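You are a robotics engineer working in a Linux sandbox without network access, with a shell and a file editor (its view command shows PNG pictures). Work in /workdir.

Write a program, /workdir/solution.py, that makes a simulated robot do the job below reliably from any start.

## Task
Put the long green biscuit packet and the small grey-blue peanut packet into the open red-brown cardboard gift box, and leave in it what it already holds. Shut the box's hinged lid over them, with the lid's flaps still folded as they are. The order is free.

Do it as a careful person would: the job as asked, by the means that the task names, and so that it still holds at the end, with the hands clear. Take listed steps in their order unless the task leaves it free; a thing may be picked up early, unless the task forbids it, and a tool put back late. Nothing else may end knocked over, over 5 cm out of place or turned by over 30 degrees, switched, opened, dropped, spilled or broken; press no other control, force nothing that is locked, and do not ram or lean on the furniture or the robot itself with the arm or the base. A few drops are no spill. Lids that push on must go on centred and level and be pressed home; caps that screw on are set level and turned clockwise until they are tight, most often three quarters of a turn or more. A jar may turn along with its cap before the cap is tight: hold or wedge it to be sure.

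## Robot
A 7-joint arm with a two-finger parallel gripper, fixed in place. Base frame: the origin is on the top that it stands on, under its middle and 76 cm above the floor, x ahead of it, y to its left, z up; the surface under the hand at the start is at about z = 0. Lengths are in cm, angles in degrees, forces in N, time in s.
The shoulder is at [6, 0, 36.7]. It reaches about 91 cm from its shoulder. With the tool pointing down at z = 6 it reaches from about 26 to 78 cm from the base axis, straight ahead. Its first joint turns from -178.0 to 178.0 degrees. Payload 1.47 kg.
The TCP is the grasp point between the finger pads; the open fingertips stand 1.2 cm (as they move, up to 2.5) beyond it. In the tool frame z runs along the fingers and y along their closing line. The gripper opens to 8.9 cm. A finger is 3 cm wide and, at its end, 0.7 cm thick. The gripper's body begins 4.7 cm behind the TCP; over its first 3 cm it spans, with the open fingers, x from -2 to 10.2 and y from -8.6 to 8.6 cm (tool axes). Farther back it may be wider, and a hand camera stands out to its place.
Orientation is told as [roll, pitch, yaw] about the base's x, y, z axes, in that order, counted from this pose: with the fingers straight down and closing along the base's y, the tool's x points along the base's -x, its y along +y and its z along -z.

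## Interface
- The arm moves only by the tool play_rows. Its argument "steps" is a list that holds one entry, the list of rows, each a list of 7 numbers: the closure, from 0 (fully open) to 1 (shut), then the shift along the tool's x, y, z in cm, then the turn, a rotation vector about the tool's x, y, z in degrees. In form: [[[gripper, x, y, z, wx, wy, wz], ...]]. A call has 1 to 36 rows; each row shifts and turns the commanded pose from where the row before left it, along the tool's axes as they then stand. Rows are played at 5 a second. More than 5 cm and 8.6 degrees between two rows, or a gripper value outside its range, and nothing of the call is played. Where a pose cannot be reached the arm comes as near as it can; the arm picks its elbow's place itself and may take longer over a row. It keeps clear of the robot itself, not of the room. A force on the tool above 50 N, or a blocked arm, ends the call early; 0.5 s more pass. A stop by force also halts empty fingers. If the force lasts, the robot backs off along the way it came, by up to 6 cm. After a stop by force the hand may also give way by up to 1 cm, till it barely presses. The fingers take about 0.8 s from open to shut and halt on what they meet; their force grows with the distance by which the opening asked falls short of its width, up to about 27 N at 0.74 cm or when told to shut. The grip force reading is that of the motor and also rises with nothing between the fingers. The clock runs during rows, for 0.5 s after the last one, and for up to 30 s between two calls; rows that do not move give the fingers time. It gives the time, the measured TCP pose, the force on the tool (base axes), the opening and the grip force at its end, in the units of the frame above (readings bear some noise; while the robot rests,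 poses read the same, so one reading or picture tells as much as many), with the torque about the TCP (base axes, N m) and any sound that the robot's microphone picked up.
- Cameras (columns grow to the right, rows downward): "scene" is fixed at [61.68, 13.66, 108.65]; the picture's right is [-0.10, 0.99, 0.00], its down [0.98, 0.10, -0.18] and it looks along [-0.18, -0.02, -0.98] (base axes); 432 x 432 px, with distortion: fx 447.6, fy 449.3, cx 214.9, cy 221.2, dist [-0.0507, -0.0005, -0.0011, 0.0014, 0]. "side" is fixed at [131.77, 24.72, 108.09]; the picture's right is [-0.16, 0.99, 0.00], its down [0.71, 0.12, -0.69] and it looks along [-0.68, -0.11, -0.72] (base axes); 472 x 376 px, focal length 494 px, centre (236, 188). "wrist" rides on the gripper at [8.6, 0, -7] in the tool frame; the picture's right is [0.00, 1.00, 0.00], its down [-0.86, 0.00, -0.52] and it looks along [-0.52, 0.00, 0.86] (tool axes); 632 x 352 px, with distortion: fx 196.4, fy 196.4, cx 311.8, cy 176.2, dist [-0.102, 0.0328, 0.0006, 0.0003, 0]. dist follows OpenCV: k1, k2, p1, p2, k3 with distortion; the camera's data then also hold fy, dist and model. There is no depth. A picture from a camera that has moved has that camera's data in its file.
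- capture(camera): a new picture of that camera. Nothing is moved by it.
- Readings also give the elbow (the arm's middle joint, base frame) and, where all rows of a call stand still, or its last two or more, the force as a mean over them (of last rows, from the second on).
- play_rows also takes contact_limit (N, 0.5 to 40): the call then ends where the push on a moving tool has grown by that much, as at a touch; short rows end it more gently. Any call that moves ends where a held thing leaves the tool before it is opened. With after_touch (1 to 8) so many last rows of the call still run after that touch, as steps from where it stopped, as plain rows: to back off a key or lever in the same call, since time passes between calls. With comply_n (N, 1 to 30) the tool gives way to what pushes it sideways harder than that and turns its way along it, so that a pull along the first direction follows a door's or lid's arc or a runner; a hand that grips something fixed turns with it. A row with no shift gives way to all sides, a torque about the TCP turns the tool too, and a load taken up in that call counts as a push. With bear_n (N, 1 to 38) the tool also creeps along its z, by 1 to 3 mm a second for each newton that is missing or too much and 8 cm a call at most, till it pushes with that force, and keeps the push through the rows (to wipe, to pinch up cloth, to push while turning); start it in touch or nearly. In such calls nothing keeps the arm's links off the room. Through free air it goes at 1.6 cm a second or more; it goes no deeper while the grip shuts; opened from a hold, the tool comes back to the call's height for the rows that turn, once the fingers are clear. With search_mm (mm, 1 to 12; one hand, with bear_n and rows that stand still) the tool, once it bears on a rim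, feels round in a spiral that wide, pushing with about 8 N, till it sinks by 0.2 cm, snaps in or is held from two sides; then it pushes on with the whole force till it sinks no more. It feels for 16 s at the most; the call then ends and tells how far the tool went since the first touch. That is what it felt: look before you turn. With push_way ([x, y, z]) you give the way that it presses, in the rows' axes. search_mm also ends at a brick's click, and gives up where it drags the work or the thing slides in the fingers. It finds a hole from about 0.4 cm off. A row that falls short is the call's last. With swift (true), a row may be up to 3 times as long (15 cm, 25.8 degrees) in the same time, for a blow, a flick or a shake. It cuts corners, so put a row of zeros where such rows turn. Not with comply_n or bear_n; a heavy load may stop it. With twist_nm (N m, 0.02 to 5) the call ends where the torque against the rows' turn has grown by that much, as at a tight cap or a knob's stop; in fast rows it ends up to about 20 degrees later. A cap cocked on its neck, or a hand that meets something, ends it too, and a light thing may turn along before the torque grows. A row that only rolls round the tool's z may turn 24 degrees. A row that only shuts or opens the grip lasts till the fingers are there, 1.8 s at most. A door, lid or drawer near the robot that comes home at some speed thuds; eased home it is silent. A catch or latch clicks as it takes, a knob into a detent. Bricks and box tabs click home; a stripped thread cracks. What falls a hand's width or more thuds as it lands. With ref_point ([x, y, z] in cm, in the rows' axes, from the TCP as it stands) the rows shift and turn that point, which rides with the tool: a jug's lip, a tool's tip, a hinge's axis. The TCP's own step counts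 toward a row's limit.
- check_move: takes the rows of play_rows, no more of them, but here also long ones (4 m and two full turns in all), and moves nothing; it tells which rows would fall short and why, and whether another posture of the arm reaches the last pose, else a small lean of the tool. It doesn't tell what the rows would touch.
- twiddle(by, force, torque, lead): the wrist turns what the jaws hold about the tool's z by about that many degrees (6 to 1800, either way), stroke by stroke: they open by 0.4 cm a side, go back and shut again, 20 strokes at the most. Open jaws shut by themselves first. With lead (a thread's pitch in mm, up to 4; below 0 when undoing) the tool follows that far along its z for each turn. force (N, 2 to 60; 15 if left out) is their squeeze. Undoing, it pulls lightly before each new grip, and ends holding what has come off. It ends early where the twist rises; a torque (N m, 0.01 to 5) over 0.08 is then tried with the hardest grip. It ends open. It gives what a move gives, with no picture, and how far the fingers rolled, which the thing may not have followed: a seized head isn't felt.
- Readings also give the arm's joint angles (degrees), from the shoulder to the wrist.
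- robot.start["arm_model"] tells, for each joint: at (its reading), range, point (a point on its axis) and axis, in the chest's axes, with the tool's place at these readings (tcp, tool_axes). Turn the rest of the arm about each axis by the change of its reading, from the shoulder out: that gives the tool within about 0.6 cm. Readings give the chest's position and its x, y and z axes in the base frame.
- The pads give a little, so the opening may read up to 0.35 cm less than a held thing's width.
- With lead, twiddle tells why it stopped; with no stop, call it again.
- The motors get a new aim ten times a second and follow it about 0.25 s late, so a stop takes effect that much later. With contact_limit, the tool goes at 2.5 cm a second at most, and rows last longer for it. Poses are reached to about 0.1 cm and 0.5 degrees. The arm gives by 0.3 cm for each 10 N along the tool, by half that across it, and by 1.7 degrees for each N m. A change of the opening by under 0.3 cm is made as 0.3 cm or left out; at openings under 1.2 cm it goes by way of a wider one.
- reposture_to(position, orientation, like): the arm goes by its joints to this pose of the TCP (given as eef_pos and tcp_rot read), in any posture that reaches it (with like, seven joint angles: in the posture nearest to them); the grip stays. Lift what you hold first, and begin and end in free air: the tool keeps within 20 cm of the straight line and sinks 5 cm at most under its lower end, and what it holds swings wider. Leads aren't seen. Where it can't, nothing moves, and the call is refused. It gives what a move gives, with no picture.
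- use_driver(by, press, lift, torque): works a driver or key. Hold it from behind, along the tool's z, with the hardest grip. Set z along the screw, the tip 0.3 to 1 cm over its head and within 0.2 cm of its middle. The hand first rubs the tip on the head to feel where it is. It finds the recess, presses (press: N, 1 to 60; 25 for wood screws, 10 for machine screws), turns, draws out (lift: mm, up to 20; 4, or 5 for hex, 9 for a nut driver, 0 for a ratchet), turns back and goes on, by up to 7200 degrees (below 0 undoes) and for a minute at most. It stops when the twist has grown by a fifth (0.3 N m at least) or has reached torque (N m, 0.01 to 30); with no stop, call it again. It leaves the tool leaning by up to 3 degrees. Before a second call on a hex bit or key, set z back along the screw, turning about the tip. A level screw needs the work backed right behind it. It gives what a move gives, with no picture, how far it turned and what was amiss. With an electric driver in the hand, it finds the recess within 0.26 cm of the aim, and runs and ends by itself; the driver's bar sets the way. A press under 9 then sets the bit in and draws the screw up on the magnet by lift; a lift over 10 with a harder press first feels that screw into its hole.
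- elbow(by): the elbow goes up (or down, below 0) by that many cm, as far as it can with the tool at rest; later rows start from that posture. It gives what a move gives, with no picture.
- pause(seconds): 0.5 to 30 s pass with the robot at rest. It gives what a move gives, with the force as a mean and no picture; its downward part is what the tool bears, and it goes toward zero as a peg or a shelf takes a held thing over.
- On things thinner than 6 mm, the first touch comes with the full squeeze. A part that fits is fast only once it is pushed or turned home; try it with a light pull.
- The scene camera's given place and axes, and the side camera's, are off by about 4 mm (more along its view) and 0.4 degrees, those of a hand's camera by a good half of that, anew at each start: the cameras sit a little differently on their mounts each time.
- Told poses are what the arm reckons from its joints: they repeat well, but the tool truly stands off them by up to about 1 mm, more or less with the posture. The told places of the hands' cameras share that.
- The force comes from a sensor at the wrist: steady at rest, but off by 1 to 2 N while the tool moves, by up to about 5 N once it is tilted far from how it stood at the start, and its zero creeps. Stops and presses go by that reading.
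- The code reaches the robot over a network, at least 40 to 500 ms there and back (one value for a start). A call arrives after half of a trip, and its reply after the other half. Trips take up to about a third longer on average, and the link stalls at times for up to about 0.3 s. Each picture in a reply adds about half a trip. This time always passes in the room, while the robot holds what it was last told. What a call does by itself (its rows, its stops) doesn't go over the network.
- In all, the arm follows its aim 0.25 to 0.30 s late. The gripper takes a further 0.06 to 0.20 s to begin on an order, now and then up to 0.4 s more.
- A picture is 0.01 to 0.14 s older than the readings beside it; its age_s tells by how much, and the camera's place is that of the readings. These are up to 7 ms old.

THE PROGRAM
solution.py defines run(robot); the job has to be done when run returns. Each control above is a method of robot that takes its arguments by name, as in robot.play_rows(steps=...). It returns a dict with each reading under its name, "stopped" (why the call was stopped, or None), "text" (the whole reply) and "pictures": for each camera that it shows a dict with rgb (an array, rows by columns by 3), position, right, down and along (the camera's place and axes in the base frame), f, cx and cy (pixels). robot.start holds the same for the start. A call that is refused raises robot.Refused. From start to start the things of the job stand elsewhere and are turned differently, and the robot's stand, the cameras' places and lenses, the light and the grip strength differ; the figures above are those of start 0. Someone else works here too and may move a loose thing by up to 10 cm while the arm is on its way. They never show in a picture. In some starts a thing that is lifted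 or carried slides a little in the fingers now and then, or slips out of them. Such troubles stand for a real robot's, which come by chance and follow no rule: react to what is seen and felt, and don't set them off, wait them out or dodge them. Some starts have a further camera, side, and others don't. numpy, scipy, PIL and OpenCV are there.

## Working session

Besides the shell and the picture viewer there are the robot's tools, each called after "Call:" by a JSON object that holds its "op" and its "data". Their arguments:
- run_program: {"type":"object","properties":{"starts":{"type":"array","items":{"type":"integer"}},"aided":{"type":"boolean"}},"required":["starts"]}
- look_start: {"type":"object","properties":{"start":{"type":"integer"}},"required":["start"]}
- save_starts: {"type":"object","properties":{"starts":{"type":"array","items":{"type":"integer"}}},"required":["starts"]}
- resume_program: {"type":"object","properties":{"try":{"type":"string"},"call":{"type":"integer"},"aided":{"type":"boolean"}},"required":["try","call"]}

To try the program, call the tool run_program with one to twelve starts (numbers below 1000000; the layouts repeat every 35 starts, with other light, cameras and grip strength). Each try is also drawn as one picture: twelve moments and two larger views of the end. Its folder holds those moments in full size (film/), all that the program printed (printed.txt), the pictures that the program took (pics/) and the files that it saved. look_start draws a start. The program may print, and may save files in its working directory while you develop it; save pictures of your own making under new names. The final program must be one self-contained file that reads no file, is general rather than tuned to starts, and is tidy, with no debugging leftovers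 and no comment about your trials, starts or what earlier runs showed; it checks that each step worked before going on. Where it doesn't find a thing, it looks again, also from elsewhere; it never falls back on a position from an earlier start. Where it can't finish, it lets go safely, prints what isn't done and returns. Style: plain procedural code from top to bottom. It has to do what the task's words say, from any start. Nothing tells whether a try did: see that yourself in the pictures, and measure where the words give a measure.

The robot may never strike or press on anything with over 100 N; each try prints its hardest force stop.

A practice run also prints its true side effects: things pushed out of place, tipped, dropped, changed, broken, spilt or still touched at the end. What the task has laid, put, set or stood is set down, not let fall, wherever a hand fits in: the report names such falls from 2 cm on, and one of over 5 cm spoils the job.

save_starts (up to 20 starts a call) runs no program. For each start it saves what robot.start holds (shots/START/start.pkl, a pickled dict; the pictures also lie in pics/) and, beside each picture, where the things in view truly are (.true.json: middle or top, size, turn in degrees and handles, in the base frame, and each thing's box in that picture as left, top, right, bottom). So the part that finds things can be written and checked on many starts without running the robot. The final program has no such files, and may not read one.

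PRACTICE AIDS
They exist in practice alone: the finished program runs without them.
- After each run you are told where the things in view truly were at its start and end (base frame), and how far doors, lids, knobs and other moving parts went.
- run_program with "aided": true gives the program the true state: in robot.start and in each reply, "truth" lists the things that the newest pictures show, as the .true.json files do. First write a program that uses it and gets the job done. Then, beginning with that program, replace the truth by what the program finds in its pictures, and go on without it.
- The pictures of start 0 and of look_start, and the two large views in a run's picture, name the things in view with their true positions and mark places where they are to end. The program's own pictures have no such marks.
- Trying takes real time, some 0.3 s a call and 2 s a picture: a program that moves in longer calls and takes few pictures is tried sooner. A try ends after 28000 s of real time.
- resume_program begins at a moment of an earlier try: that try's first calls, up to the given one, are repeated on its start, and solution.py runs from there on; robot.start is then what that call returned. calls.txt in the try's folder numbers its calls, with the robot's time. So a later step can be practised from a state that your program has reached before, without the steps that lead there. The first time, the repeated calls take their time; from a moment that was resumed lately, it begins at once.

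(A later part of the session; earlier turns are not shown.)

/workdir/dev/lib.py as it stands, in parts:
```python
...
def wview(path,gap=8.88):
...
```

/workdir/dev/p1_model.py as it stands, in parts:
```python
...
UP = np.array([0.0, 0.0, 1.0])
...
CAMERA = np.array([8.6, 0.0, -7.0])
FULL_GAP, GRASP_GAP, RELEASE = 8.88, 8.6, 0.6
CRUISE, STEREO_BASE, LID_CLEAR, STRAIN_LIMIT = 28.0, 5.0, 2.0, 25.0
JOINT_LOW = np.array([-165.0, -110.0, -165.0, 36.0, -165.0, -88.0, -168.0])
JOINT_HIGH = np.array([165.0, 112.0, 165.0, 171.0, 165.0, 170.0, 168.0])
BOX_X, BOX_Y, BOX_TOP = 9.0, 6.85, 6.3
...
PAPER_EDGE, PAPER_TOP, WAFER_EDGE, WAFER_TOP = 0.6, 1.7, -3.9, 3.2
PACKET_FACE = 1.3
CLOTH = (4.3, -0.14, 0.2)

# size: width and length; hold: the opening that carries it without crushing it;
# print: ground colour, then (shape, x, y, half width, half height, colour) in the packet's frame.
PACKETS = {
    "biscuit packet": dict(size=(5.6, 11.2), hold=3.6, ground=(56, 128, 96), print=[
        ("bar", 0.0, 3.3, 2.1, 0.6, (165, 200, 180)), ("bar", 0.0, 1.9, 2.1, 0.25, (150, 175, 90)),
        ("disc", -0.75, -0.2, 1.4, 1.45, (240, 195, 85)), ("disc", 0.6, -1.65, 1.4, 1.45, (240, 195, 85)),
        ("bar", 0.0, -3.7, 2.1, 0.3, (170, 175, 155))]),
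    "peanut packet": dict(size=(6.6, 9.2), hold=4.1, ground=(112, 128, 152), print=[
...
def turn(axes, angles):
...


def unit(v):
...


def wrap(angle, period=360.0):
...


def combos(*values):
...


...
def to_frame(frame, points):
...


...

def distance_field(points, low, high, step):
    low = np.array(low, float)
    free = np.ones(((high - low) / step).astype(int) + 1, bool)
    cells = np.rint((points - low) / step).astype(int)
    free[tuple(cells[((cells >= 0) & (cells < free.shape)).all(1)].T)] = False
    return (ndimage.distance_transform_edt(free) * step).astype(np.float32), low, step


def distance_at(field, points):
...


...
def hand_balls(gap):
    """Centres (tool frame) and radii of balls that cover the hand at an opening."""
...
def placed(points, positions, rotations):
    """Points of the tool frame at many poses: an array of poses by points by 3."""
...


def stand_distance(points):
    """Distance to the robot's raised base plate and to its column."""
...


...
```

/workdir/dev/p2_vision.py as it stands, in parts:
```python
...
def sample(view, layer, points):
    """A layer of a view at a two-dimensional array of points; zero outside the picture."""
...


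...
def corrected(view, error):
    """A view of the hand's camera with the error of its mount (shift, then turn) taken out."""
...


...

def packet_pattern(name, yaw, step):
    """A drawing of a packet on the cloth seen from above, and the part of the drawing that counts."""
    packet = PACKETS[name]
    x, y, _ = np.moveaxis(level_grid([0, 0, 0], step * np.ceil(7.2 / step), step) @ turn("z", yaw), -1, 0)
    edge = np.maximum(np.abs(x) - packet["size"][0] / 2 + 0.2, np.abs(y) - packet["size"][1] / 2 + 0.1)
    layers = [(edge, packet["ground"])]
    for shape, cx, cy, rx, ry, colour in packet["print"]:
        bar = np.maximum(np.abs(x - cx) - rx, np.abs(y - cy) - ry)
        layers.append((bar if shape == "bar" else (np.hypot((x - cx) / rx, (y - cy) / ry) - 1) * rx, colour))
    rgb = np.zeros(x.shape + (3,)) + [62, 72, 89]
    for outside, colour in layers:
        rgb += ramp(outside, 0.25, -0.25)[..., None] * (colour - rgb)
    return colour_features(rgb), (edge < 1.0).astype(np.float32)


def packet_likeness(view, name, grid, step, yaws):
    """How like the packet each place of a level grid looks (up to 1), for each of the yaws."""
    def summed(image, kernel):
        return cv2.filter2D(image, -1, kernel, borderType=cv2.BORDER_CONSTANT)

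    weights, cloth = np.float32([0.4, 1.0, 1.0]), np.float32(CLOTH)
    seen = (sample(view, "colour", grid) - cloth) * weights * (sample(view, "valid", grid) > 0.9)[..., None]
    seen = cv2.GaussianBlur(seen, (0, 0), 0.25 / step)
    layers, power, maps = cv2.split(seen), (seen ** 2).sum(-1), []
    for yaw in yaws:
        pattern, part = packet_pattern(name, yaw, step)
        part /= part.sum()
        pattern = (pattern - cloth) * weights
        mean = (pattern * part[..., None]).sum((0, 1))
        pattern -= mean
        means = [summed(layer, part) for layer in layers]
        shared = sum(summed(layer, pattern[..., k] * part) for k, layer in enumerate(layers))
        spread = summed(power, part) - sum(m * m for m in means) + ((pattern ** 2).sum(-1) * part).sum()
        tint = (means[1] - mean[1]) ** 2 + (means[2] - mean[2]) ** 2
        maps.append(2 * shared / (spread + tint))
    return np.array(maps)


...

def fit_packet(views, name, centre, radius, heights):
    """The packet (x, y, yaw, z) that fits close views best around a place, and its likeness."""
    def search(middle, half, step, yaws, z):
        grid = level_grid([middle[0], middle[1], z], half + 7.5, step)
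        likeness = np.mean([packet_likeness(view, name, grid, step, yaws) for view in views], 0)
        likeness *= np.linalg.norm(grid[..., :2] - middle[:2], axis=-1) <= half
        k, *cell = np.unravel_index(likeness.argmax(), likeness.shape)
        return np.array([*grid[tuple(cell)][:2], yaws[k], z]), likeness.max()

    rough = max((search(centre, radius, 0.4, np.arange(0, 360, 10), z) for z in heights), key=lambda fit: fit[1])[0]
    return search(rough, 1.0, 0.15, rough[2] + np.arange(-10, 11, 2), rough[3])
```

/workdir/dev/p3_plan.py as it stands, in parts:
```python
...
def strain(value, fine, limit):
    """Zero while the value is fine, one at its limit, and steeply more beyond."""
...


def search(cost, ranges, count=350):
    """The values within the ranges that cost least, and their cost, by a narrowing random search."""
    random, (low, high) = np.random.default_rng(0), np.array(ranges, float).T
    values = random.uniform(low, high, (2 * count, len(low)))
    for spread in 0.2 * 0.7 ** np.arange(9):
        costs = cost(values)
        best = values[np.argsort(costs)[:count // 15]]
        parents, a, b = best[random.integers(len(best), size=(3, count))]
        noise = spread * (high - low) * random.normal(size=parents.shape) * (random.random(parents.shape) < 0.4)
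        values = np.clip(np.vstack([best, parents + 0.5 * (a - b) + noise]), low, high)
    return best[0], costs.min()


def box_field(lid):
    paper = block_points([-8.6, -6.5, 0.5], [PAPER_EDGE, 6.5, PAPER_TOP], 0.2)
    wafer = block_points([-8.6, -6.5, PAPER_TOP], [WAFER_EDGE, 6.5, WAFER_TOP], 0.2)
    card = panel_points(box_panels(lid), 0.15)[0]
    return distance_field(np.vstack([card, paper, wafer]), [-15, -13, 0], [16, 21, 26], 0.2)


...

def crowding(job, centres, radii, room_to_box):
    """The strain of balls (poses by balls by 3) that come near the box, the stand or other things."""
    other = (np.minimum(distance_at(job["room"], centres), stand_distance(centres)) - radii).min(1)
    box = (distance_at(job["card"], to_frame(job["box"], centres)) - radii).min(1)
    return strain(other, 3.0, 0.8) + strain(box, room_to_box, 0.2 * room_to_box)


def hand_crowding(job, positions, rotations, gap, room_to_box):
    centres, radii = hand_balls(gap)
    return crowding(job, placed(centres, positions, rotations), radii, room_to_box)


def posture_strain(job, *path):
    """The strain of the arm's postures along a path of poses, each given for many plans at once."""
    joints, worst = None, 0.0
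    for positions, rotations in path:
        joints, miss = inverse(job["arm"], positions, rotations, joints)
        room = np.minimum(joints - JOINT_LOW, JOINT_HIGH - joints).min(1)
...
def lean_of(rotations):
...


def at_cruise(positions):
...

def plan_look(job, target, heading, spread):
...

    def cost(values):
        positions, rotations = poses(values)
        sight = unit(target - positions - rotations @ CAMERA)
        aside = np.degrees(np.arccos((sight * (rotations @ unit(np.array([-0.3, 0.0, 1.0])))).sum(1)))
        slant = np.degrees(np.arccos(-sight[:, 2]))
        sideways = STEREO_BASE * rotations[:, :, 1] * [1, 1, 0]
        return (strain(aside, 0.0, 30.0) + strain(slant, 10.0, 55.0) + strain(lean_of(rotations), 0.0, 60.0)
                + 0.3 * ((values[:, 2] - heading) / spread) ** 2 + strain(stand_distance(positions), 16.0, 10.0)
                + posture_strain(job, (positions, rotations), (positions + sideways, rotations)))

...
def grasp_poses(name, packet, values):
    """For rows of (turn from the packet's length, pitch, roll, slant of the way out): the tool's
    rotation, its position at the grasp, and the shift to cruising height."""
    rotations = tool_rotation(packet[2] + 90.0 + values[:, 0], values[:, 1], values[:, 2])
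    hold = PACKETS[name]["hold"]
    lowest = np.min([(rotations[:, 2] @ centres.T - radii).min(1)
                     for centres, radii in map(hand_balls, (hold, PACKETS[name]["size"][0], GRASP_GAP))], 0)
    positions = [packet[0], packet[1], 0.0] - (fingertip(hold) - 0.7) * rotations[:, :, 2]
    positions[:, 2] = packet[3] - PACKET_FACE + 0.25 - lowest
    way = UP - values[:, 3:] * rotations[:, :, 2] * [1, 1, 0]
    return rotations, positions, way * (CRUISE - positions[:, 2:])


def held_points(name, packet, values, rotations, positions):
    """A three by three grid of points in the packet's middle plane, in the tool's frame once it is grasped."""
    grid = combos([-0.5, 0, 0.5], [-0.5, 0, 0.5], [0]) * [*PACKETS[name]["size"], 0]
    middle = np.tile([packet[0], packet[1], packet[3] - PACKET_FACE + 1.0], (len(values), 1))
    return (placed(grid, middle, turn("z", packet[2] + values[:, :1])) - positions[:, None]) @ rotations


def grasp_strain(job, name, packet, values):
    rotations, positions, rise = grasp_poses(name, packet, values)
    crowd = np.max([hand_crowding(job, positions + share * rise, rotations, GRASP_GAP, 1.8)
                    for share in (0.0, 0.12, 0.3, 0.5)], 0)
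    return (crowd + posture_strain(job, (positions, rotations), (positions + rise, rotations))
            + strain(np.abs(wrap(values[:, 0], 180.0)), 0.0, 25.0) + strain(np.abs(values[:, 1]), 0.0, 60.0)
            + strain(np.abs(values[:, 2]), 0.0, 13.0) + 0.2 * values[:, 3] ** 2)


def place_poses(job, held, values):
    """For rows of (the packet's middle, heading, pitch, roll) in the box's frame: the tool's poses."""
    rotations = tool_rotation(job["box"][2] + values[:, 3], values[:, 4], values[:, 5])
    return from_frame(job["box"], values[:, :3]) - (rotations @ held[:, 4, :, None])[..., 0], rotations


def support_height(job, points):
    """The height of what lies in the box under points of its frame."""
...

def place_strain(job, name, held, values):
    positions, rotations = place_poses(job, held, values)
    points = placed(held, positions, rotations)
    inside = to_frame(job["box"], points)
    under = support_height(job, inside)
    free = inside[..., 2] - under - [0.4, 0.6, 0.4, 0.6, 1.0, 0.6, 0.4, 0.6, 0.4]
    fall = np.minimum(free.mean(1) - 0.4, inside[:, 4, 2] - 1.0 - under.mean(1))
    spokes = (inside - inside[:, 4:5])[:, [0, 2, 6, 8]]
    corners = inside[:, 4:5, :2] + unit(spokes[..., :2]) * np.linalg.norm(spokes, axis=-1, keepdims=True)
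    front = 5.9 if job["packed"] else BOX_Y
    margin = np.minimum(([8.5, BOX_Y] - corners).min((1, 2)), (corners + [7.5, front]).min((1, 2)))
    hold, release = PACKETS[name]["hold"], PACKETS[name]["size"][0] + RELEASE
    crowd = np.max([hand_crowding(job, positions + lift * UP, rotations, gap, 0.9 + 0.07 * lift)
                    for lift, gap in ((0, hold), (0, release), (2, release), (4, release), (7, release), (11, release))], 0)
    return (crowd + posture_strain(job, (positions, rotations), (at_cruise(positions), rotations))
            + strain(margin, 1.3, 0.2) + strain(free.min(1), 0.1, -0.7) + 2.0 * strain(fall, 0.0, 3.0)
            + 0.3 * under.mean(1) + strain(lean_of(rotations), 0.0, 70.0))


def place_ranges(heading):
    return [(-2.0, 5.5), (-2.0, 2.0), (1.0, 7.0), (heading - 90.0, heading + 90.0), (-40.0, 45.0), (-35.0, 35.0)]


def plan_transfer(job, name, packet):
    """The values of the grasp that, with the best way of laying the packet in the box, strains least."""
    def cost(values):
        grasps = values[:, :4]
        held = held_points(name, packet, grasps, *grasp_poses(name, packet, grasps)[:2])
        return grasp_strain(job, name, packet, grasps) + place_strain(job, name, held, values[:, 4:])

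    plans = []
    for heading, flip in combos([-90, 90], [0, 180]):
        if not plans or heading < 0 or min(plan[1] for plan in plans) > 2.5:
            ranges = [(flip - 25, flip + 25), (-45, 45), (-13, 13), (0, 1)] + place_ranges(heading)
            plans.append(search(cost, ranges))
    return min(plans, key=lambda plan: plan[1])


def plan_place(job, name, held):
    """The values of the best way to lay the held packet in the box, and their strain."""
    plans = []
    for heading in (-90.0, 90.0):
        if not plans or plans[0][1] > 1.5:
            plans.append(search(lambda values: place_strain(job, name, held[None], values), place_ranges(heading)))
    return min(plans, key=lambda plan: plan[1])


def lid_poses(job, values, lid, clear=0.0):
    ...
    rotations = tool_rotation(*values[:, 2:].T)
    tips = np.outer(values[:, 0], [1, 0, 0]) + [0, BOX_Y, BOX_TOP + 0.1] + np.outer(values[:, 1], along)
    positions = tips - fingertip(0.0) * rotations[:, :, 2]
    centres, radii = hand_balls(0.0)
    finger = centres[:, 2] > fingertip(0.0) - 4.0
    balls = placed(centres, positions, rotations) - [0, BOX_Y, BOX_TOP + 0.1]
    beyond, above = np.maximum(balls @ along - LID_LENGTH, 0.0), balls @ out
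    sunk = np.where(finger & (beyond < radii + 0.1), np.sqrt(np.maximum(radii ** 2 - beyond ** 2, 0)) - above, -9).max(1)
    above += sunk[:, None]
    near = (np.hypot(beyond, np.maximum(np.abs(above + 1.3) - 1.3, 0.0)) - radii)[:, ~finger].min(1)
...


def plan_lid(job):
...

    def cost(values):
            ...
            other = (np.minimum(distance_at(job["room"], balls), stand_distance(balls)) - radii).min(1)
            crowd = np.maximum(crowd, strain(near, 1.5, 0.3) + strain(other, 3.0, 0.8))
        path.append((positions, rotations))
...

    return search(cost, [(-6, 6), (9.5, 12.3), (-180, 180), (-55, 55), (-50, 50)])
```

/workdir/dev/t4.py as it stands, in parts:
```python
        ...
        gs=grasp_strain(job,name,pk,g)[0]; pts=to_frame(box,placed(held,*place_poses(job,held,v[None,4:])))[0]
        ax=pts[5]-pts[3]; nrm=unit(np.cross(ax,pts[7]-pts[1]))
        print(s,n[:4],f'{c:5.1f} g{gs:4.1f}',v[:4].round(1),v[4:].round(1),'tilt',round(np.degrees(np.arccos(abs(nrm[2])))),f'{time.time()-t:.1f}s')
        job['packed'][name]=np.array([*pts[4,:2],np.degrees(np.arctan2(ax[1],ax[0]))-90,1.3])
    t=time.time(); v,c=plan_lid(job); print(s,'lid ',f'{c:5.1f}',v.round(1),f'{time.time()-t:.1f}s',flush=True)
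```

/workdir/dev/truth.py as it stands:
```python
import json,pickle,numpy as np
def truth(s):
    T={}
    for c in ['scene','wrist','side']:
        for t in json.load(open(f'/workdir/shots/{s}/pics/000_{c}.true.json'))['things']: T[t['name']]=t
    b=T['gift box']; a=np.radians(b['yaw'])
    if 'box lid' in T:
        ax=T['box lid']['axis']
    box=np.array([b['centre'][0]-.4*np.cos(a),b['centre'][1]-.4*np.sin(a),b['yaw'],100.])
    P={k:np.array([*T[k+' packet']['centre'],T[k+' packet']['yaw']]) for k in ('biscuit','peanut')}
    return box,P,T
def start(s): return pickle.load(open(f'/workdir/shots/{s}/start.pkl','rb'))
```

```bash
cd /workdir/dev && python3 - <<'E'
s=open('p3_plan.py').read()
s=s.replace("""    tips = np.outer(values[:, 0], [1, 0, 0]) + [0, BOX_Y, BOX_TOP + 0.1] + np.outer(values[:, 1], along)
""","""    radius = 11.0 + (values[:, 1] - 11.0) * lid / job["box"][3]
    tips = np.outer(values[:, 0], [1, 0, 0]) + [0, BOX_Y, BOX_TOP + 0.1] + np.outer(radius, along)
""")
s=s.replace("strain(near, 1.5, 0.3)","strain(near, 1.2, 0.1)")
s=s.replace("(9.5, 12.3), (-180, 180), (-55, 55), (-50, 50)","(9.5, 13.0), (-180, 180), (-60, 60), (-50, 50)")
s=s.replace("+ 0.3 * under.mean(1)","+ 1.2 * under.mean(1)")
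s=s.replace("for spread in 0.2 * 0.7 ** np.arange(9):","for spread in 0.2 * 0.72 ** np.arange(13):").replace("count=350","count=300")
s=s.replace("for plan in plans) > 2.5","for plan in plans) > 3.5").replace("plans[0][1] > 1.5","plans[0][1] > 3.0")
open('p3_plan.py','w').write(s)
s=open('p1_model.py').read()
s=s.replace("28.0, 5.0, 2.0, 25.0","28.0, 5.0, 1.5, 25.0").replace("-165.0, 36.0","-165.0, 34.0")
open('p1_model.py','w').write(s)
E
(OMP_NUM_THREADS=1 python3 t4.py $(seq 0 17) > /tmp/a.txt &  OMP_NUM_THREADS=1 python3 t4.py $(seq 18 34) > /tmp/b.txt; wait); cat /tmp/a.txt /tmp/b.txt | sed 's/  */ /g'
```

```text
0 bisc 0.9 g 0.1 [ -1.5 -14.3 -1.4 0.1] [ 3.6 0. 2.4 -89.4 -4.9 1.4] tilt 10 3.1s
0 pean 1.9 g 0.0 [3.4 1. 0. 0.3] [ 3.6 0.2 3.2 -88. -6. -3.8] tilt 8 2.8s
0 lid 0.0 [ 0.1 11. 91.5 0.7 -4.3] 0.9s
1 bisc 1.2 g 0.2 [185.8 -18.6 2.9 0.4] [ 1.6 -0. 2.5 -94.2 -9.7 8.9] tilt 11 3.8s
1 pean 1.8 g 0.2 [ 0.6 -24.2 0.3 0.4] [ 2. 1. 3.1 -90.3 -15.1 4.2] tilt 10 4.7s
1 lid 0.0 [ 0. 11. -90. 0.2 0. ] 1.7s
2 bisc 0.9 g 0.2 [ 1.3 -5.7 4.4 0.3] [ 3.7 0. 2.7 -90.4 -7.8 -1.3] tilt 6 3.6s
2 pean 1.8 g 0.1 [178.5 -15.1 2.6 0. ] [ 3.7 0.8 3.4 -88.1 -18.4 -7.2] tilt 10 2.5s
2 lid 0.0 [ 0. 11. -89.3 -0.7 -0.6] 1.1s
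3 bisc 2.4 g 0.3 [183.1 13.2 -3.2 0.5] [ 1.9 -1.3 3.8 -0.4 30.6 -1. ] tilt 17 3.8s
3 pean 3.1 g 1.2 [-6.8 35.5 4.4 0. ] [ 1.2 -1.2 3.2 -5.5 29.6 -2.6] tilt 8 4.2s
3 lid 0.1 [ -1.3 11. -90.5 11.8 -15.4] 1.5s
4 bisc 1.3 g 0.1 [178.8 2.6 3.5 0.5] [ 1.5 -0.2 2.9 -89.6 -6.9 9.6] tilt 11 3.7s
4 pean 1.7 g 0.1 [181.2 -18. 0. 0.3] [ 1.6 0.9 3.1 -91.8 -12.7 9.7] tilt 11 4.8s
4 lid 0.2 [ 3. 11.6 110. 19.5 -9.5] 2.2s
5 bisc 0.9 g 0.1 [ -0.7 -19.1 1.2 0.2] [ 3.8 0. 2.6 -88.9 -5. -2.7] tilt 15 2.7s
5 pean 1.7 g 0.1 [ -1.5 -14.3 -1.7 0.5] [ 3.9 0.3 3.2 -89.1 -10.4 -11.1] tilt 10 2.6s
5 lid 0.0 [-0. 11. 90.3 0.5 3.5] 0.9s
6 bisc 0.7 g 0.1 [183.5 -18.7 -2. 0.2] [ 3.8 0. 2.5 -91. -4. -1.6] tilt 15 3.4s
6 pean 1.5 g 0.1 [182.1 -16.6 0.5 0.1] [ 3.8 0.8 3.1 -89. -10.9 -7.2] tilt 9 2.6s
6 lid 0.0 [-0. 11. 89.8 -0.1 -0.2] 0.9s
7 bisc 1.2 g 0.5 [183.1 -30.5 2.8 0.1] [ 3.8 -0. 2.5 -90.5 -13.9 -2. ] tilt 17 3.2s
7 pean 2.1 g 0.5 [177.6 -27.6 -1. 0.6] [ 3.8 0.2 3.1 -88.5 -21.7 -6.4] tilt 8 3.1s
7 lid 0.0 [ -0. 11. -90.1 0. 0.1] 0.9s
8 bisc 1.0 g 0.0 [0.9 8.1 1.6 0.2] [ 1.4 -0. 2.6 -89.7 -1.8 8.8] tilt 12 3.8s
8 pean 1.8 g 0.2 [181.2 -24. 1.4 0.3] [ 1.5 1. 3.1 -93.8 -8.1 9.6] tilt 18 3.5s
8 lid 0.0 [ 0. 11. 90.2 -1.7 -3.8] 0.9s
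9 bisc 1.0 g 0.1 [182.4 -15. 1.2 0.3] [ 1.1 -0. 2.5 -91.9 -6.4 10.1] tilt 12 3.4s
9 pean 2.1 g 0.4 [ -6.6 -27.7 -3. 0.5] [ 3. 0.5 3. -109.7 -15.9 4. ] tilt 13 2.5s
9 lid 0.0 [ -0.1 11. -90.3 -1.2 -0.1] 1.1s
10 bisc 1.0 g 0.4 [173.7 -13.9 -6.2 0.5] [ 3.6 -0. 2.5 -92.4 -2.8 0.5] tilt 13 4.0s
10 pean 2.0 g 0.2 [ 3. -20.1 0.6 0.3] [ 0.6 1. 3.3 -91.6 -13. 7.4] tilt 10 3.9s
10 lid 0.0 [-0.4 11.2 85.8 7.6 4.1] 2.1s
11 bisc 1.1 g 0.0 [181. -10.5 -1.1 0.1] [ 1. -0. 2.6 -92.3 -1.6 12.2] tilt 16 3.6s
11 pean 2.0 g 0.2 [ -1.1 -16.1 2.1 0.6] [ 1.4 0.9 3.1 -92. -8.2 12.6] tilt 13 3.4s
11 lid 0.0 [ 0. 11. -90.2 5.5 5.2] 0.9s
12 bisc 1.0 g 0.1 [ -2.1 -10.2 1.1 0.1] [ 3.7 -0. 2.5 -89.8 -2.5 0.2] tilt 8 3.2s
12 pean 1.6 g 0.1 [ -0.1 -12.1 1.4 0.1] [ 3.7 1. 3.1 -87.8 -16.7 -6.8] tilt 9 2.6s
12 lid 0.0 [-0.1 11. 88.9 -0.8 7.3] 1.3s
13 bisc 1.4 g 0.1 [-2.1 12.3 -2.2 0. ] [ 1.8 -1.1 2.8 0. -8. -2.6] tilt 20 2.9s
13 pean 1.7 g 0.2 [178.4 -8.5 -3.3 0.5] [ 3.8 -0.1 3. -89.5 -1.4 -10.3] tilt 10 2.5s
13 lid 0.0 [-0. 11. 89.3 -2.8 0.3] 1.0s
14 bisc 1.3 g 0.2 [181.9 -23.5 -1.5 0.3] [ 1.8 -1.3 2.8 -180. -2. 1.8] tilt 22 3.1s
14 pean 1.8 g 0.2 [ 1.1 -20.9 -0.6 0.1] [ 3. 0.4 3.1 -106.8 -8.9 -0.2] tilt 12 2.4s
14 lid 0.0 [ 0.2 11.4 91.5 7.3 -2.1] 1.5s
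15 bisc 0.8 g 0.0 [-1.5 3.4 -2.4 0. ] [ 3.6 -0.1 2.5 -90. -7.3 -0.3] tilt 11 2.9s
15 pean 1.6 g 0.1 [177.4 -18.2 -1.2 0.1] [ 3.7 0.8 3.1 -88.6 -16.5 -6.3] tilt 5 2.2s
15 lid 0.0 [ 0. 11. -90. -1.4 0.8] 0.9s
16 bisc 1.3 g 0.2 [ -0.7 -23. 2.8 0. ] [ 1.8 -1.4 2.7 -178.6 -3.1 1.3] tilt 20 4.1s
16 pean 1.7 g 0.2 [181.3 -26.6 -1.7 0.3] [ 3.8 -0.2 3. -88.2 -8.6 -8.8] tilt 19 3.2s
16 lid 0.0 [ 0. 11. 90.2 0.1 -0.1] 1.1s
17 bisc 2.6 g 1.9 [165.3 -32.8 -8.5 0.4] [ 3.8 0. 2.5 -93.3 -17.4 -3.2] tilt 16 2.8s
17 pean 1.9 g 0.2 [ 2.5 -15.3 2.2 0.3] [ 0.7 0.9 3.1 -91. -8.3 8.8] tilt 9 2.6s
17 lid 0.0 [ 0. 11. 89.7 -0.1 0. ] 0.9s
18 bisc 1.1 g 0.1 [179.8 -10.6 2.8 0.6] [ 1.3 -0. 2.5 -91.2 -2.8 10.3] tilt 11 3.2s
18 pean 1.7 g 0.1 [-4.9 -4.2 -1.4 0.2] [ 1.8 1. 3.1 -90.2 -6.4 1.6] tilt 4 3.9s
18 lid 0.0 [ 0. 11. 90.3 0.1 0.2] 1.4s
19 bisc 0.9 g 0.2 [183.2 -11.2 3.1 0.7] [ 3.8 0.1 2.6 -89. -5.5 -1.3] tilt 7 3.6s
19 pean 3.1 g 1.5 [-17.3 -23.2 -7.2 0.6] [ 3.8 0.8 3.3 -88.6 -13.1 -11.4] tilt 11 2.7s
19 lid 0.3 [-1.7 11.8 89.8 19.2 4.2] 1.7s
20 bisc 1.2 g 0.1 [186.4 -7.1 -0.5 0.6] [ 3.6 -0. 2.6 -91.5 -4.3 0.4] tilt 3 4.4s
20 pean 6.4 g 4.7 [-25. -44.9 -13. 0.1] [ 3.9 0.7 3. -90.7 -39.3 -13.6] tilt 6 8.8s
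20 lid 0.0 [-0. 11. 90. -4.5 1.8] 1.5s
21 bisc 3.4 g 2.4 [ 17.1 -37.5 -6.4 0.1] [ 3.8 0. 2.6 -94.4 -28.3 -4.2] tilt 9 5.7s
21 pean 1.7 g 0.2 [ 1.5 -19.1 0.2 0.4] [ 3.8 0.7 3.2 -90.1 -12.2 -8.1] tilt 11 4.4s
21 lid 0.0 [ 0. 11. 90.1 -0.2 -0. ] 1.7s
22 bisc 1.1 g 0.0 [177. 8.4 0.2 0. ] [ 3.3 0.1 2.9 -91. -5.6 -1.2] tilt 14 3.4s
22 pean 2.1 g 0.4 [ 0.5 -23.3 3.2 0.2] [ 3.3 0.8 3.3 -89.2 -12.6 -6.4] tilt 14 2.2s
22 lid 0.0 [ 0. 11. 90.3 0.1 0. ] 1.0s
23 bisc 1.9 g 1.1 [190.4 -26. 10.3 0.4] [ 3.9 0. 2.6 -82.8 -21.9 -4.2] tilt 14 3.5s
23 pean 2.1 g 0.2 [176.7 -25.7 0.6 0.4] [ 0.8 1. 3.2 -91.7 -23.3 8.2] tilt 7 3.2s
23 lid 1.6 [ -5.8 13. -3. 4.7 -42.7] 1.9s
24 bisc 1.0 g 0.2 [ 1.3 -19.8 -2.9 0.5] [ 3.8 -0. 2.7 -93.5 -13.1 -1.3] tilt 7 2.9s
24 pean 2.7 g 1.2 [162.9 -21.7 -0.9 0.4] [ 3.8 0.8 3.1 -89.2 -14.7 -8.5] tilt 10 2.5s
24 lid 0.0 [ 0. 11. 90.3 0.1 -0. ] 0.9s
25 bisc 0.9 g 0.1 [178.8 6.5 -0.1 0.8] [ 3.8 0. 2.8 -90.4 -5.7 -1.2] tilt 12 2.5s
25 pean 1.7 g 0.2 [ -3.3 -12.4 -1.8 0.8] [ 3.7 0.1 3.1 -89.5 -10.4 -5.1] tilt 4 2.6s
25 lid 0.0 [ 0. 11. -90.1 0.2 0.1] 1.3s
26 bisc 2.8 g 0.7 [ 2.7 -33.9 1.3 0.5] [ 0.5 -0.2 3.7 -99.6 -11.2 22.8] tilt 30 4.7s
26 pean 2.2 g 0.2 [177.5 25.4 -0.2 0.4] [ 2.4 -1. 3.1 -177.7 18.9 4.9] tilt 8 3.6s
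26 lid 0.2 [ 2. 11.2 114.7 11.6 -20.9] 1.6s
27 bisc 1.1 g 0.4 [187.9 -23.8 -2.1 0.5] [ 3.9 -0. 2.6 -89.2 -3.8 -4.4] tilt 20 3.3s
27 pean 2.0 g 0.5 [169.7 -20.1 -5.3 0.2] [ 3.9 0.8 3. -89. -10.7 -11.7] tilt 11 2.6s
27 lid 0.0 [-0. 11. 89.5 -0. -0.1] 1.0s
28 bisc 1.5 g 0.9 [-13.8 -28.1 -5.4 0.3] [ 3.6 0.1 2.3 -91.5 -11.8 -0.3] tilt 17 3.7s
28 pean 2.3 g 0.8 [ 8.7 -23.6 2.8 0.5] [ 3.6 1. 3.2 -87.2 -13.4 -4.7] tilt 12 4.0s
28 lid 0.1 [ -1.3 11.6 -92.5 -12.7 -3.2] 2.0s
29 bisc 0.9 g 0.1 [179.3 -10.7 0.8 0.3] [ 3.8 -0.1 2.6 -89.3 -12.3 -1.2] tilt 3 2.8s
29 pean 5.8 g 3.4 [162.9 23.6 -12.8 0.5] [ 2.7 0.4 4.1 -2.4 11.1 -18.5] tilt 14 5.5s
29 lid 0.1 [ -0.7 11.4 -96.9 -10.2 -6.8] 1.1s
30 bisc 0.8 g 0.2 [177.3 -15.9 3.8 0.1] [ 3.8 0.1 2.5 -88.9 -4.7 -1.4] tilt 12 2.4s
30 pean 2.6 g 0.7 [ -9.4 -27.8 0.6 0.3] [ 2.2 0.5 3.1 -71. -21.3 3.2] tilt 7 2.6s
30 lid 0.0 [ 0. 11. 89.8 -0. -0.1] 1.1s
31 bisc 0.9 g 0.1 [183.9 -11.1 1.2 0.3] [ 3.8 -0. 2.7 -88.7 -1.2 -3.5] tilt 11 2.6s
31 pean 1.6 g 0.1 [ 0.6 -14.1 3. 0.3] [ 3.8 0.7 3.1 -86. -8.8 -11.2] tilt 15 2.5s
31 lid 0.0 [-0. 11. 89.9 -0. 0.1] 0.9s
32 bisc 0.8 g 0.0 [-0.3 -6.3 -1.6 0.1] [ 3.7 0. 2.7 -90.6 -2.6 -1.1] tilt 4 2.6s
32 pean 1.8 g 0.3 [176. -25.6 -0.4 0.4] [ 3.8 0.8 3.1 -88. -15.9 -7.4] tilt 12 2.5s
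32 lid 0.0 [ 0. 11. 89.7 0.1 -0.1] 1.0s
33 bisc 1.0 g 0.1 [ 0.3 -4.7 3. 0. ] [ 1.2 -0.1 2.5 -90.1 -1.7 11. ] tilt 9 2.9s
33 pean 1.8 g 0.0 [ -0.6 -12. -0.4 0.2] [ 1.7 0.8 3.1 -88.8 -6.1 8.6] tilt 11 2.6s
33 lid 0.0 [-0. 11. 90.2 -3.8 -1.4] 0.9s
34 bisc 1.0 g 0.3 [ 0.5 -14.4 -0.9 0.9] [ 3.6 0. 2.6 -90.6 -4.4 1.1] tilt 10 2.6s
34 pean 1.9 g 0.4 [ 2.9 -28.8 0.4 0.8] [ 3.7 0.8 3.1 -88.5 -19.1 -6. ] tilt 11 2.7s
34 lid 0.0 [ -0. 11. -89.8 0. 0. ] 0.9s
```

```bash
cd /workdir/dev && python3 - <<'E'
s=open('p3_plan.py').read()
def rep(a,b):
    global s
    assert a in s, a
    s=s.replace(a,b)
rep('''    other = (np.minimum(distance_at(job["room"], centres), stand_distance(centres)) - radii).min(1)
    box = (distance_at(job["card"], to_frame(job["box"], centres)) - radii).min(1)
    return strain(other, 3.0, 0.8) + strain(box, room_to_box, 0.2 * room_to_box)


def hand_crowding(job, positions, rotations, gap, room_to_box):
    centres, radii = hand_balls(gap)
    return crowding(job, placed(centres, positions, rotations), radii, room_to_box)
''','''    centres, radii = hand_balls(gap)
    centres = placed(centres, positions, rotations)
    total = strain((distance_at(job["room"], centres) - radii).min(1), 3.0, 0.8)
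    total += strain((stand_distance(centres) - radii).min(1), 2.2, 0.5)
    if room_to_box:
        to_box = (distance_at(job["card"], to_frame(job["box"], centres)) - radii).min(1)
        total += strain(to_box, room_to_box, 0.2 * room_to_box)
    return total
''')
rep('''def crowding(job, centres, radii, room_to_box):
    """The strain of balls (poses by balls by 3) that come near the box, the stand or other things."""''','''def crowding(job, positions, rotations, gap, room_to_box):
    """The strain of poses at which the hand comes near other things, the robot's stand or the box."""''')
s=s.replace("hand_crowding","crowding")
rep('''            balls = placed(centres, positions, rotations)
            other = (np.minimum(distance_at(job["room"], balls), stand_distance(balls)) - radii).min(1)
            crowd = np.maximum(crowd, strain(near, 1.2, 0.1) + strain(other, 3.0, 0.8))
''','''            crowd = np.maximum(crowd, strain(near, 1.2, 0.1) + crowding(job, positions, rotations, 0.0, None))
''')
rep('''    centres, radii = hand_balls(0.0)

    def cost(values):
        start''','''    def cost(values):
        start''')
rep('''    hold = PACKETS[name]["hold"]
    lowest = np.min([(rotations[:, 2] @ centres.T - radii).min(1)
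                     for centres, radii in map(hand_balls, (hold, PACKETS[name]["size"][0], GRASP_GAP))], 0)
''','''    hold, width = PACKETS[name]["hold"], PACKETS[name]["size"][0]
    lowest = np.min([(rotations[:, 2] @ centres.T - radii).min(1)
                     for centres, radii in map(hand_balls, (hold, width, width + APPROACH))], 0)
''')
rep('''A three by three grid of points in the packet's middle plane''','''A grid of points in the packet's middle plane''')
rep('''combos([-0.5, 0, 0.5], [-0.5, 0, 0.5], [0]) * [''','PACKET_GRID * [')
rep('''    crowd = np.max([crowding(job, positions + share * rise, rotations, GRASP_GAP, 1.8)
                    for share in (0.0, 0.12, 0.3, 0.5)], 0)''','''    gap = PACKETS[name]["size"][0] + APPROACH
    crowd = np.max([crowding(job, positions + share * rise, rotations, gap, 1.8) for share in (0.0, 0.12, 0.3, 0.5)], 0)''')
rep("strain(np.abs(wrap(values[:, 0], 180.0)), 0.0, 25.0) + strain(np.abs(values[:, 1]), 0.0, 60.0)","strain(np.abs(wrap(values[:, 0], 180.0)), 0.0, 19.0) + strain(np.abs(values[:, 1]), 0.0, 46.0)")
rep("(flip - 25, flip + 25)","(flip - 18, flip + 18)")
rep("held[:, 4, :, None]","held[:, MIDDLE, :, None]")
a=s.index("def place_strain"); b=s.index("def place_ranges")
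s=s[:a]+'''def place_strain(job, name, held, values):
    positions, rotations = place_poses(job, held, values)
    points = to_frame(job["box"], placed(held, positions, rotations))
    under = support_height(job, points)
    free = points[..., 2] - under - np.prod(1.0 - 1.6 * PACKET_GRID ** 2, 1)
    fall = points[:, MIDDLE, 2] - 1.0 - under.mean(1)
    spokes = points[:, CORNERS] - points[:, MIDDLE, None]
    tilt = np.degrees(np.arccos(np.minimum(np.abs(unit(np.cross(spokes[:, 0], spokes[:, 1]))[:, 2]), 1.0)))
    corners = values[:, None, :2] + unit(spokes[..., :2]) * np.linalg.norm(spokes, axis=-1, keepdims=True)
    home, front = (2.0, 5.9) if job["packed"] else (4.0, BOX_Y)
    margin = np.minimum(([8.5, BOX_Y] - corners).min((1, 2)), (corners + [7.5, front]).min((1, 2)))
    hold, release = PACKETS[name]["hold"], PACKETS[name]["size"][0] + RELEASE
    crowd = np.max([crowding(job, positions + lift * UP, rotations, gap, 0.9 + 0.07 * lift) for lift, gap
                    in ((0, hold), (0, release), (2, release), (4, release), (7, release), (11, release))], 0)
    return (crowd + posture_strain(job, (positions, rotations), (at_cruise(positions), rotations))
            + strain(margin, 1.3, 0.2) + strain(free.min(1), 0.1, -0.7) + 2.0 * strain(fall, 0.0, 3.0)
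            + strain(tilt, 0.0, 35.0) + strain(lean_of(rotations), 0.0, 70.0) + 0.1 * (values[:, 0] - home) ** 2)


'''+s[b:]
open('p3_plan.py','w').write(s)

s=open('p1_model.py').read()
rep("FULL_GAP, GRASP_GAP, RELEASE = 8.88, 8.6, 0.6","FULL_GAP, APPROACH, RELEASE = 8.88, 1.7, 0.6")
rep("PACKET_FACE = 1.3\n","""PACKET_FACE = 1.3
PACKET_GRID = np.array([(x, y, 0.0) for x in (-0.5, 0.0, 0.5) for y in (-0.5, -0.25, 0.0, 0.25, 0.5)])
MIDDLE, CORNERS = 7, [0, 4, 10, 14]
""")
open('p1_model.py','w').write(s)

s=open('p2_vision.py').read()
rep("def packet_pattern(name, yaw, step):","def packet_pattern(name, yaw, step, rim):")
rep('''and the part of the drawing that counts."""''','''and the part that counts: up to rim beyond its edge."""''')
rep("(edge < 1.0)","(edge < rim)")
rep("def packet_likeness(view, name, grid, step, yaws):","def packet_likeness(view, name, grid, step, yaws, rim=1.0):")
rep("packet_pattern(name, yaw, step)\n","packet_pattern(name, yaw, step, rim)\n")
rep("def fit_packet(views, name, centre, radius, heights):","def fit_packet(views, name, centre, radius, heights, rim=1.0):")
rep("packet_likeness(view, name, grid, step, yaws) for view in views], 0)\n        likeness *=","packet_likeness(view, name, grid, step, yaws, rim) for view in views], 0)\n        likeness *=")
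s=s.replace("def search(middle","def best_fit(middle").replace("max((search(","max((best_fit(").replace("return search(rough","return best_fit(rough")
open('p2_vision.py','w').write(s)
s=open('t4.py').read()
s=s.replace("ax=pts[5]-pts[3]; nrm=unit(np.cross(ax,pts[7]-pts[1]))","ax=pts[9]-pts[5]; nrm=unit(np.cross(ax,pts[12]-pts[2]))").replace("pts[4,:2]","pts[7,:2]")
open('t4.py','w').write(s)
E
cat > t6.py <<'E'
from lib import *
box,P,T=truth(0); e=np.array([.22,.27,.02,.13,-.12,.05])
for n,fs in (('biscuit',[('004',8),('008',4.8),('013',4.2),('018',3.4),('023',8),('028',2.9),('032',8)]),('peanut',[('056',8),('061',5.6),('066',4.8),('071',4.4),('076',8),('081',3.6)])):
  for f,g in fs:
    v=corrected(wview(f'../runs/006_start0/pics/{f}_wrist.png',g),e); dz=v['p'][2]-2.75; v['eye']=v['eye']-dz*UP
    o=[]
    for z in (2.3,1.8,1.3,.8,.3,-.7):
        p,q=fit_packet([v],n+' packet',P[n][:2],2.5,[z],-.1); o.append(f"{to_frame(P[n][[0,1,3]],[*p[:2],0])[:2].round(1)}{q:.2f}")
    print(n,f,round(dz,1),*o)
E
python3 t6.py; (OMP_NUM_THREADS=1 python3 t4.py 0 1 3 8 17 19 20 > /tmp/a.txt &  OMP_NUM_THREADS=1 python3 t4.py 21 23 24 26 29 30 34 > /tmp/b.txt; wait); cat /tmp/a.txt /tmp/b.txt | sed 's/  */ /g' | grep -v lid
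```

```text
biscuit 004 6.3 [1. 2.]0.20 [0.8 1.8]0.22 [0.5 1.6]0.25 [-0.4  1.7]0.29 [-0.4  1.4]0.33 [-0.3  1. ]0.40
biscuit 008 6.3 [0.  0.7]0.52 [-0.   0.5]0.58 [-0.   0.1]0.62 [-0.1 -0.3]0.63 [-0.1 -0.7]0.63 [-0.2 -1.7]0.56
biscuit 013 6.3 [0.9 2.1]0.18 [0.5 1.9]0.21 [0.1 1.6]0.24 [-0.4  1.7]0.28 [-0.4  1.4]0.32 [-0.5  1.1]0.39
biscuit 018 6.3 [0.2 0.7]0.44 [0.1 0.3]0.48 [ 0.1 -0.1]0.50 [ 0.  -0.5]0.51 [ 0.  -0.9]0.50 [ 0.2 -1.8]0.46
biscuit 023 6.2 [1. 2.]0.20 [0.8 1.8]0.22 [0.4 1.6]0.24 [-0.5  1.7]0.28 [-0.4  1.4]0.32 [-0.3  1. ]0.39
biscuit 028 6.3 [0.  0.6]0.38 [-0.   0.3]0.41 [-0.1 -0.1]0.43 [ 0.1 -0.6]0.43 [ 0.1 -1. ]0.42 [ 0.1 -2. ]0.40
biscuit 032 6.3 [0.9 2.1]0.19 [0.6 1.8]0.21 [0.4 1.8]0.24 [-0.5  1.8]0.28 [-0.5  1.6]0.32 [-0.4  1.2]0.38
peanut 056 6.5 [0.3 3.2]0.39 [0.4 3.2]0.42 [0.9 2.7]0.46 [0.8 2.4]0.47 [0.4 2.5]0.50 [-0.3  2.1]0.56
peanut 061 6.3 [0.1 1.4]0.67 [0.  0.9]0.71 [0.  0.5]0.75 [0.1 0.1]0.77 [ 0.1 -0.5]0.77 [-0.  -1.4]0.70
peanut 066 6.2 [0.4 3.2]0.41 [0.5 3.1]0.43 [0.  3.1]0.48 [0. 3.]0.51 [-0.1  2.6]0.53 [-0.   2.5]0.59
peanut 071 6.3 [-0.1  1.3]0.65 [-0.   0.7]0.70 [0.  0.3]0.72 [-0.  -0.2]0.74 [-0.  -0.8]0.73 [ 0.1 -1.7]0.67
peanut 076 6.2 [0.3 3.2]0.41 [0.5 3.1]0.44 [0.9 2.6]0.46 [0.5 2.8]0.50 [-0.1  2.8]0.53 [-0.   2.5]0.59
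peanut 081 6.2 [0.1 1.3]0.61 [0.1 0.7]0.64 [0.  0.3]0.67 [ 0.1 -0.1]0.69 [ 0.1 -0.5]0.69 [0.1 0.6]0.66
0 bisc 0.8 g 0.1 [ -1.9 -14.1 0.5 0.3] [ 2.7 -0. 2.7 -89.6 -4.3 5.3] tilt 11 3.2s
0 pean 0.2 g 0.0 [-1.5 1.4 -2.1 0. ] [ 1.8 0.3 3.4 -85.2 -5. 5.2] tilt 10 3.2s
1 bisc 0.8 g 0.3 [181.2 -11.3 6.1 0.2] [ 3.6 -0. 2.4 -88. -6.1 0.2] tilt 8 3.9s
1 pean 0.3 g 0.3 [179.7 -10.5 0.8 0.2] [ 1.9 0.5 3.2 -89.4 -8.7 0.7] tilt 2 3.7s
3 bisc 2.2 g 0.7 [182.7 26. -1.2 0.1] [ 1.7 -1.8 3.3 -3.5 29.1 -0.1] tilt 3 3.7s
3 pean 1.5 g 0.8 [177.5 -31.1 -5.6 0.3] [ 0.7 -1.1 3.5 -176.5 -29.5 0.7] tilt 6 3.8s
8 bisc 0.7 g 0.1 [181.8 5.2 1.1 0.4] [ 2.7 -0.1 2.8 -89.9 -1.5 5.5] tilt 8 2.5s
8 pean 0.5 g 0.3 [179.8 -22.8 2. 0.2] [ 1.6 0.5 3.2 -87.4 -20.4 8.2] tilt 6 2.7s
17 bisc 2.3 g 1.7 [168.8 -22.6 -3.6 0.5] [ 3.3 -0. 2.7 -88.4 -11.6 -2.1] tilt 11 2.7s
17 pean 0.3 g 0.2 [ 2.1 -16.3 1. 0.4] [ 1.9 0.1 3.2 -89. -11.9 2.5] tilt 5 2.6s
19 bisc 0.6 g 0.0 [-1.3 4.9 -1.3 0.3] [ 3.5 0. 2.6 -90.9 -2.5 0.3] tilt 8 2.5s
19 pean 1.5 g 1.4 [ -7.1 -17.3 -11.7 0.2] [ 2.1 0.3 3.2 -86.3 -12.2 -8.5] tilt 6 2.6s
20 bisc 1.1 g 0.0 [-1.2 4.1 -1.4 0.3] [ 1.8 -1.6 3.1 -0.1 5.5 -0.2] tilt 2 2.9s
20 pean 4.8 g 4.3 [-18. -45. -13. 0.1] [ 2. 0.8 2.9 -93.1 -39.9 -5.3] tilt 8 6.0s
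21 bisc 3.6 g 2.5 [ 13.1 -38.4 -4.8 0. ] [ 3.5 0. 3. -88.8 -36.1 -6.8] tilt 3 7.3s
21 pean 0.3 g 0.2 [ -0.8 -16.4 -0.3 0.3] [ 1.9 0.4 3.2 -90.5 -13.4 0.8] tilt 3 2.9s
23 bisc 2.0 g 1.4 [190.4 -27.6 9.8 0.5] [ 2.7 -0. 2.6 -86.7 -23.6 4.3] tilt 6 4.1s
23 pean 0.4 g 0.3 [180.6 -20.1 -2.2 0.2] [ 1.7 0.3 3.2 -87.3 -18.7 -1. ] tilt 2 3.6s
24 bisc 0.6 g 0.1 [-1.5 -8.1 -3.2 0.3] [ 3.5 -0. 2.5 -91.8 -5. 0. ] tilt 4 2.9s
24 pean 1.4 g 1.3 [166.9 -19.6 -1.4 0.3] [ 2. 0.4 3.2 -90.8 -16.6 -0.6] tilt 3 2.4s
26 bisc 2.4 g 1.1 [ 0.9 -31. 6.9 0.4] [ 2. 0. 2.7 -48.9 -31.3 0.8] tilt 5 3.6s
26 pean 1.0 g 0.4 [182.5 -26.9 -0.7 0.2] [ 1. -0. 3.7 -18.7 -28. -1.2] tilt 1 3.5s
29 bisc 0.7 g 0.1 [ 0. -10.9 -1.6 0.1] [ 3.3 -0. 2.8 -90.4 -12.2 2.1] tilt 4 2.5s
29 pean 3.3 g 2.4 [181.3 25.3 -2.8 0.4] [ 0.8 -0.6 4.1 -15.8 12.4 -14.5] tilt 17 2.7s
30 bisc 0.8 g 0.2 [ 0.5 -16.8 1.4 0.2] [ 2.4 0. 2.8 -90.6 -11. 4.6] tilt 7 2.3s
30 pean 0.9 g 0.6 [ -7.3 -23.5 -0.8 0.2] [ 1.7 0.3 3.2 -86.9 -20.4 5.7] tilt 7 3.4s
34 bisc 0.7 g 0.1 [181. -4.5 -0.6 0.6] [ 3.7 0. 2.7 -91. -3.4 -0. ] tilt 1 3.6s
34 pean 0.5 g 0.4 [ -0.3 -26.9 0.8 0.1] [ 2. 0.3 3.2 -90.4 -23.6 0.8] tilt 3 3.1s
```

```bash
cd /workdir/dev && python3 - <<'E'
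s=open('p3_plan.py').read()
a=s.index("def search("); b=s.index("def box_field")
srch=s[a:b]; s=s[:a]+s[b:]
open('p3_plan.py','w').write(s)
s=open('p1_model.py').read()
s=s.replace("def distance_field(",srch+"def distance_field(")
open('p1_model.py','w').write(s)
s=open('p2_vision.py').read()
s=s.rstrip('\n')+'''


def follow_held(first, now, held):
    """The points of a held packet after it has slid and swung in the fingers between two views
    (all in the tool's frame), and how well the two views then agree (up to 1)."""
    def moved(points, values):
        return placed(points - held[MIDDLE], held[MIDDLE] + values[:, :3], turn("y", values[:, 3:]))

    def pattern(view, points):
        colours = sample(view, "colour", points) * [0.5, 1.0, 1.0]
        return (colours - colours.mean(1, keepdims=True)).reshape(len(points), -1)

    def cost(values):
        after = pattern(now, moved(face, values))
        match = after @ unit(before) / (np.linalg.norm(after, axis=1) + 0.1)
        return ((values / [12, 8, 12, 200]) ** 2).sum(1) - match

    first, now = (dict(view, colour=cv2.GaussianBlur(view["colour"], (0, 0), 2.0)) for view in (first, now))
    sides = np.array([held[12] - held[2], held[9] - held[5]])
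    face = combos(np.linspace(-0.33, 0.33, 11), np.linspace(-0.44, 0.44, 31)) @ sides + held[MIDDLE] - [0, 0, 0.6]
    face = face[sample(first, "valid", face[None])[0] > 0.9]
    before = pattern(first, face[None])[0]
    values, least = search(cost, [(-3, 3), (-1, 1), (-1, 2), (-35, 35)], 150)
    return moved(held, values[None])[0], -least
'''
open('p2_vision.py','w').write(s)
E
cat > t6.py <<'E'
from lib import *
import time
box,P,T=truth(0)
def tv(f,g):
    v=wview(f'../runs/006_start0/pics/{f}_wrist.png',g); return dict(v,eye=(v['eye']-v['p'])@v['R'],axes=v['axes']@v['R'])
for n,fs in (('biscuit',[('018',3.4),('004',8),('008',4.8),('013',8),('023',8),('028',2.9),('037',2.1)]),('peanut',[('071',4.4),('056',8),('061',5.6),('066',4.8),('076',8),('081',3.6),('091',2.6)])):
  name=n+' packet'; pk=np.array([0,0,0,1.3]); g=np.zeros((1,4)); held=held_points(name,pk,g,*grasp_poses(name,pk,g)[:2])[0]
  ref=tv(*fs[0])
  for f,g in fs:
    t=time.time(); h,q=follow_held(ref,tv(f,g),held); print(n,f,h[7]-held[7],(h[9]-h[5])[2].round(1),round(q,2),round(time.time()-t,1))
E
python3 t6.py
```

```text
biscuit 018 [-0.  0. -0.] 0.0 0.99 0.2
biscuit 004 [2.42 0.07 2.  ] -3.6 0.68 0.2
biscuit 008 [-0.18 -0.04  0.34] 0.3 0.97 0.2
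biscuit 013 [2.41 0.05 2.  ] -3.6 0.7 0.2
biscuit 023 [2.4  0.09 2.  ] -3.5 0.69 0.2
biscuit 028 [-0.1  -0.02 -0.07] -0.1 0.96 0.2
biscuit 037 [-0.55 -0.08  0.25] 0.2 0.92 0.2
peanut 071 [ 0.  0. -0.] 0.0 0.98 0.2
peanut 056 [2.08 0.26 2.  ] -3.0 0.69 0.2
peanut 061 [ 0.14  0.06 -0.08] -0.2 0.96 0.2
peanut 066 [2.17 0.2  2.  ] -3.2 0.69 0.2
peanut 076 [2.18 0.03 2.  ] -3.4 0.7 0.2
peanut 081 [-0.05 -0.02  0.07] 0.1 0.98 0.2
peanut 091 [-1.17  0.07  0.27] 0.1 0.79 0.2
```

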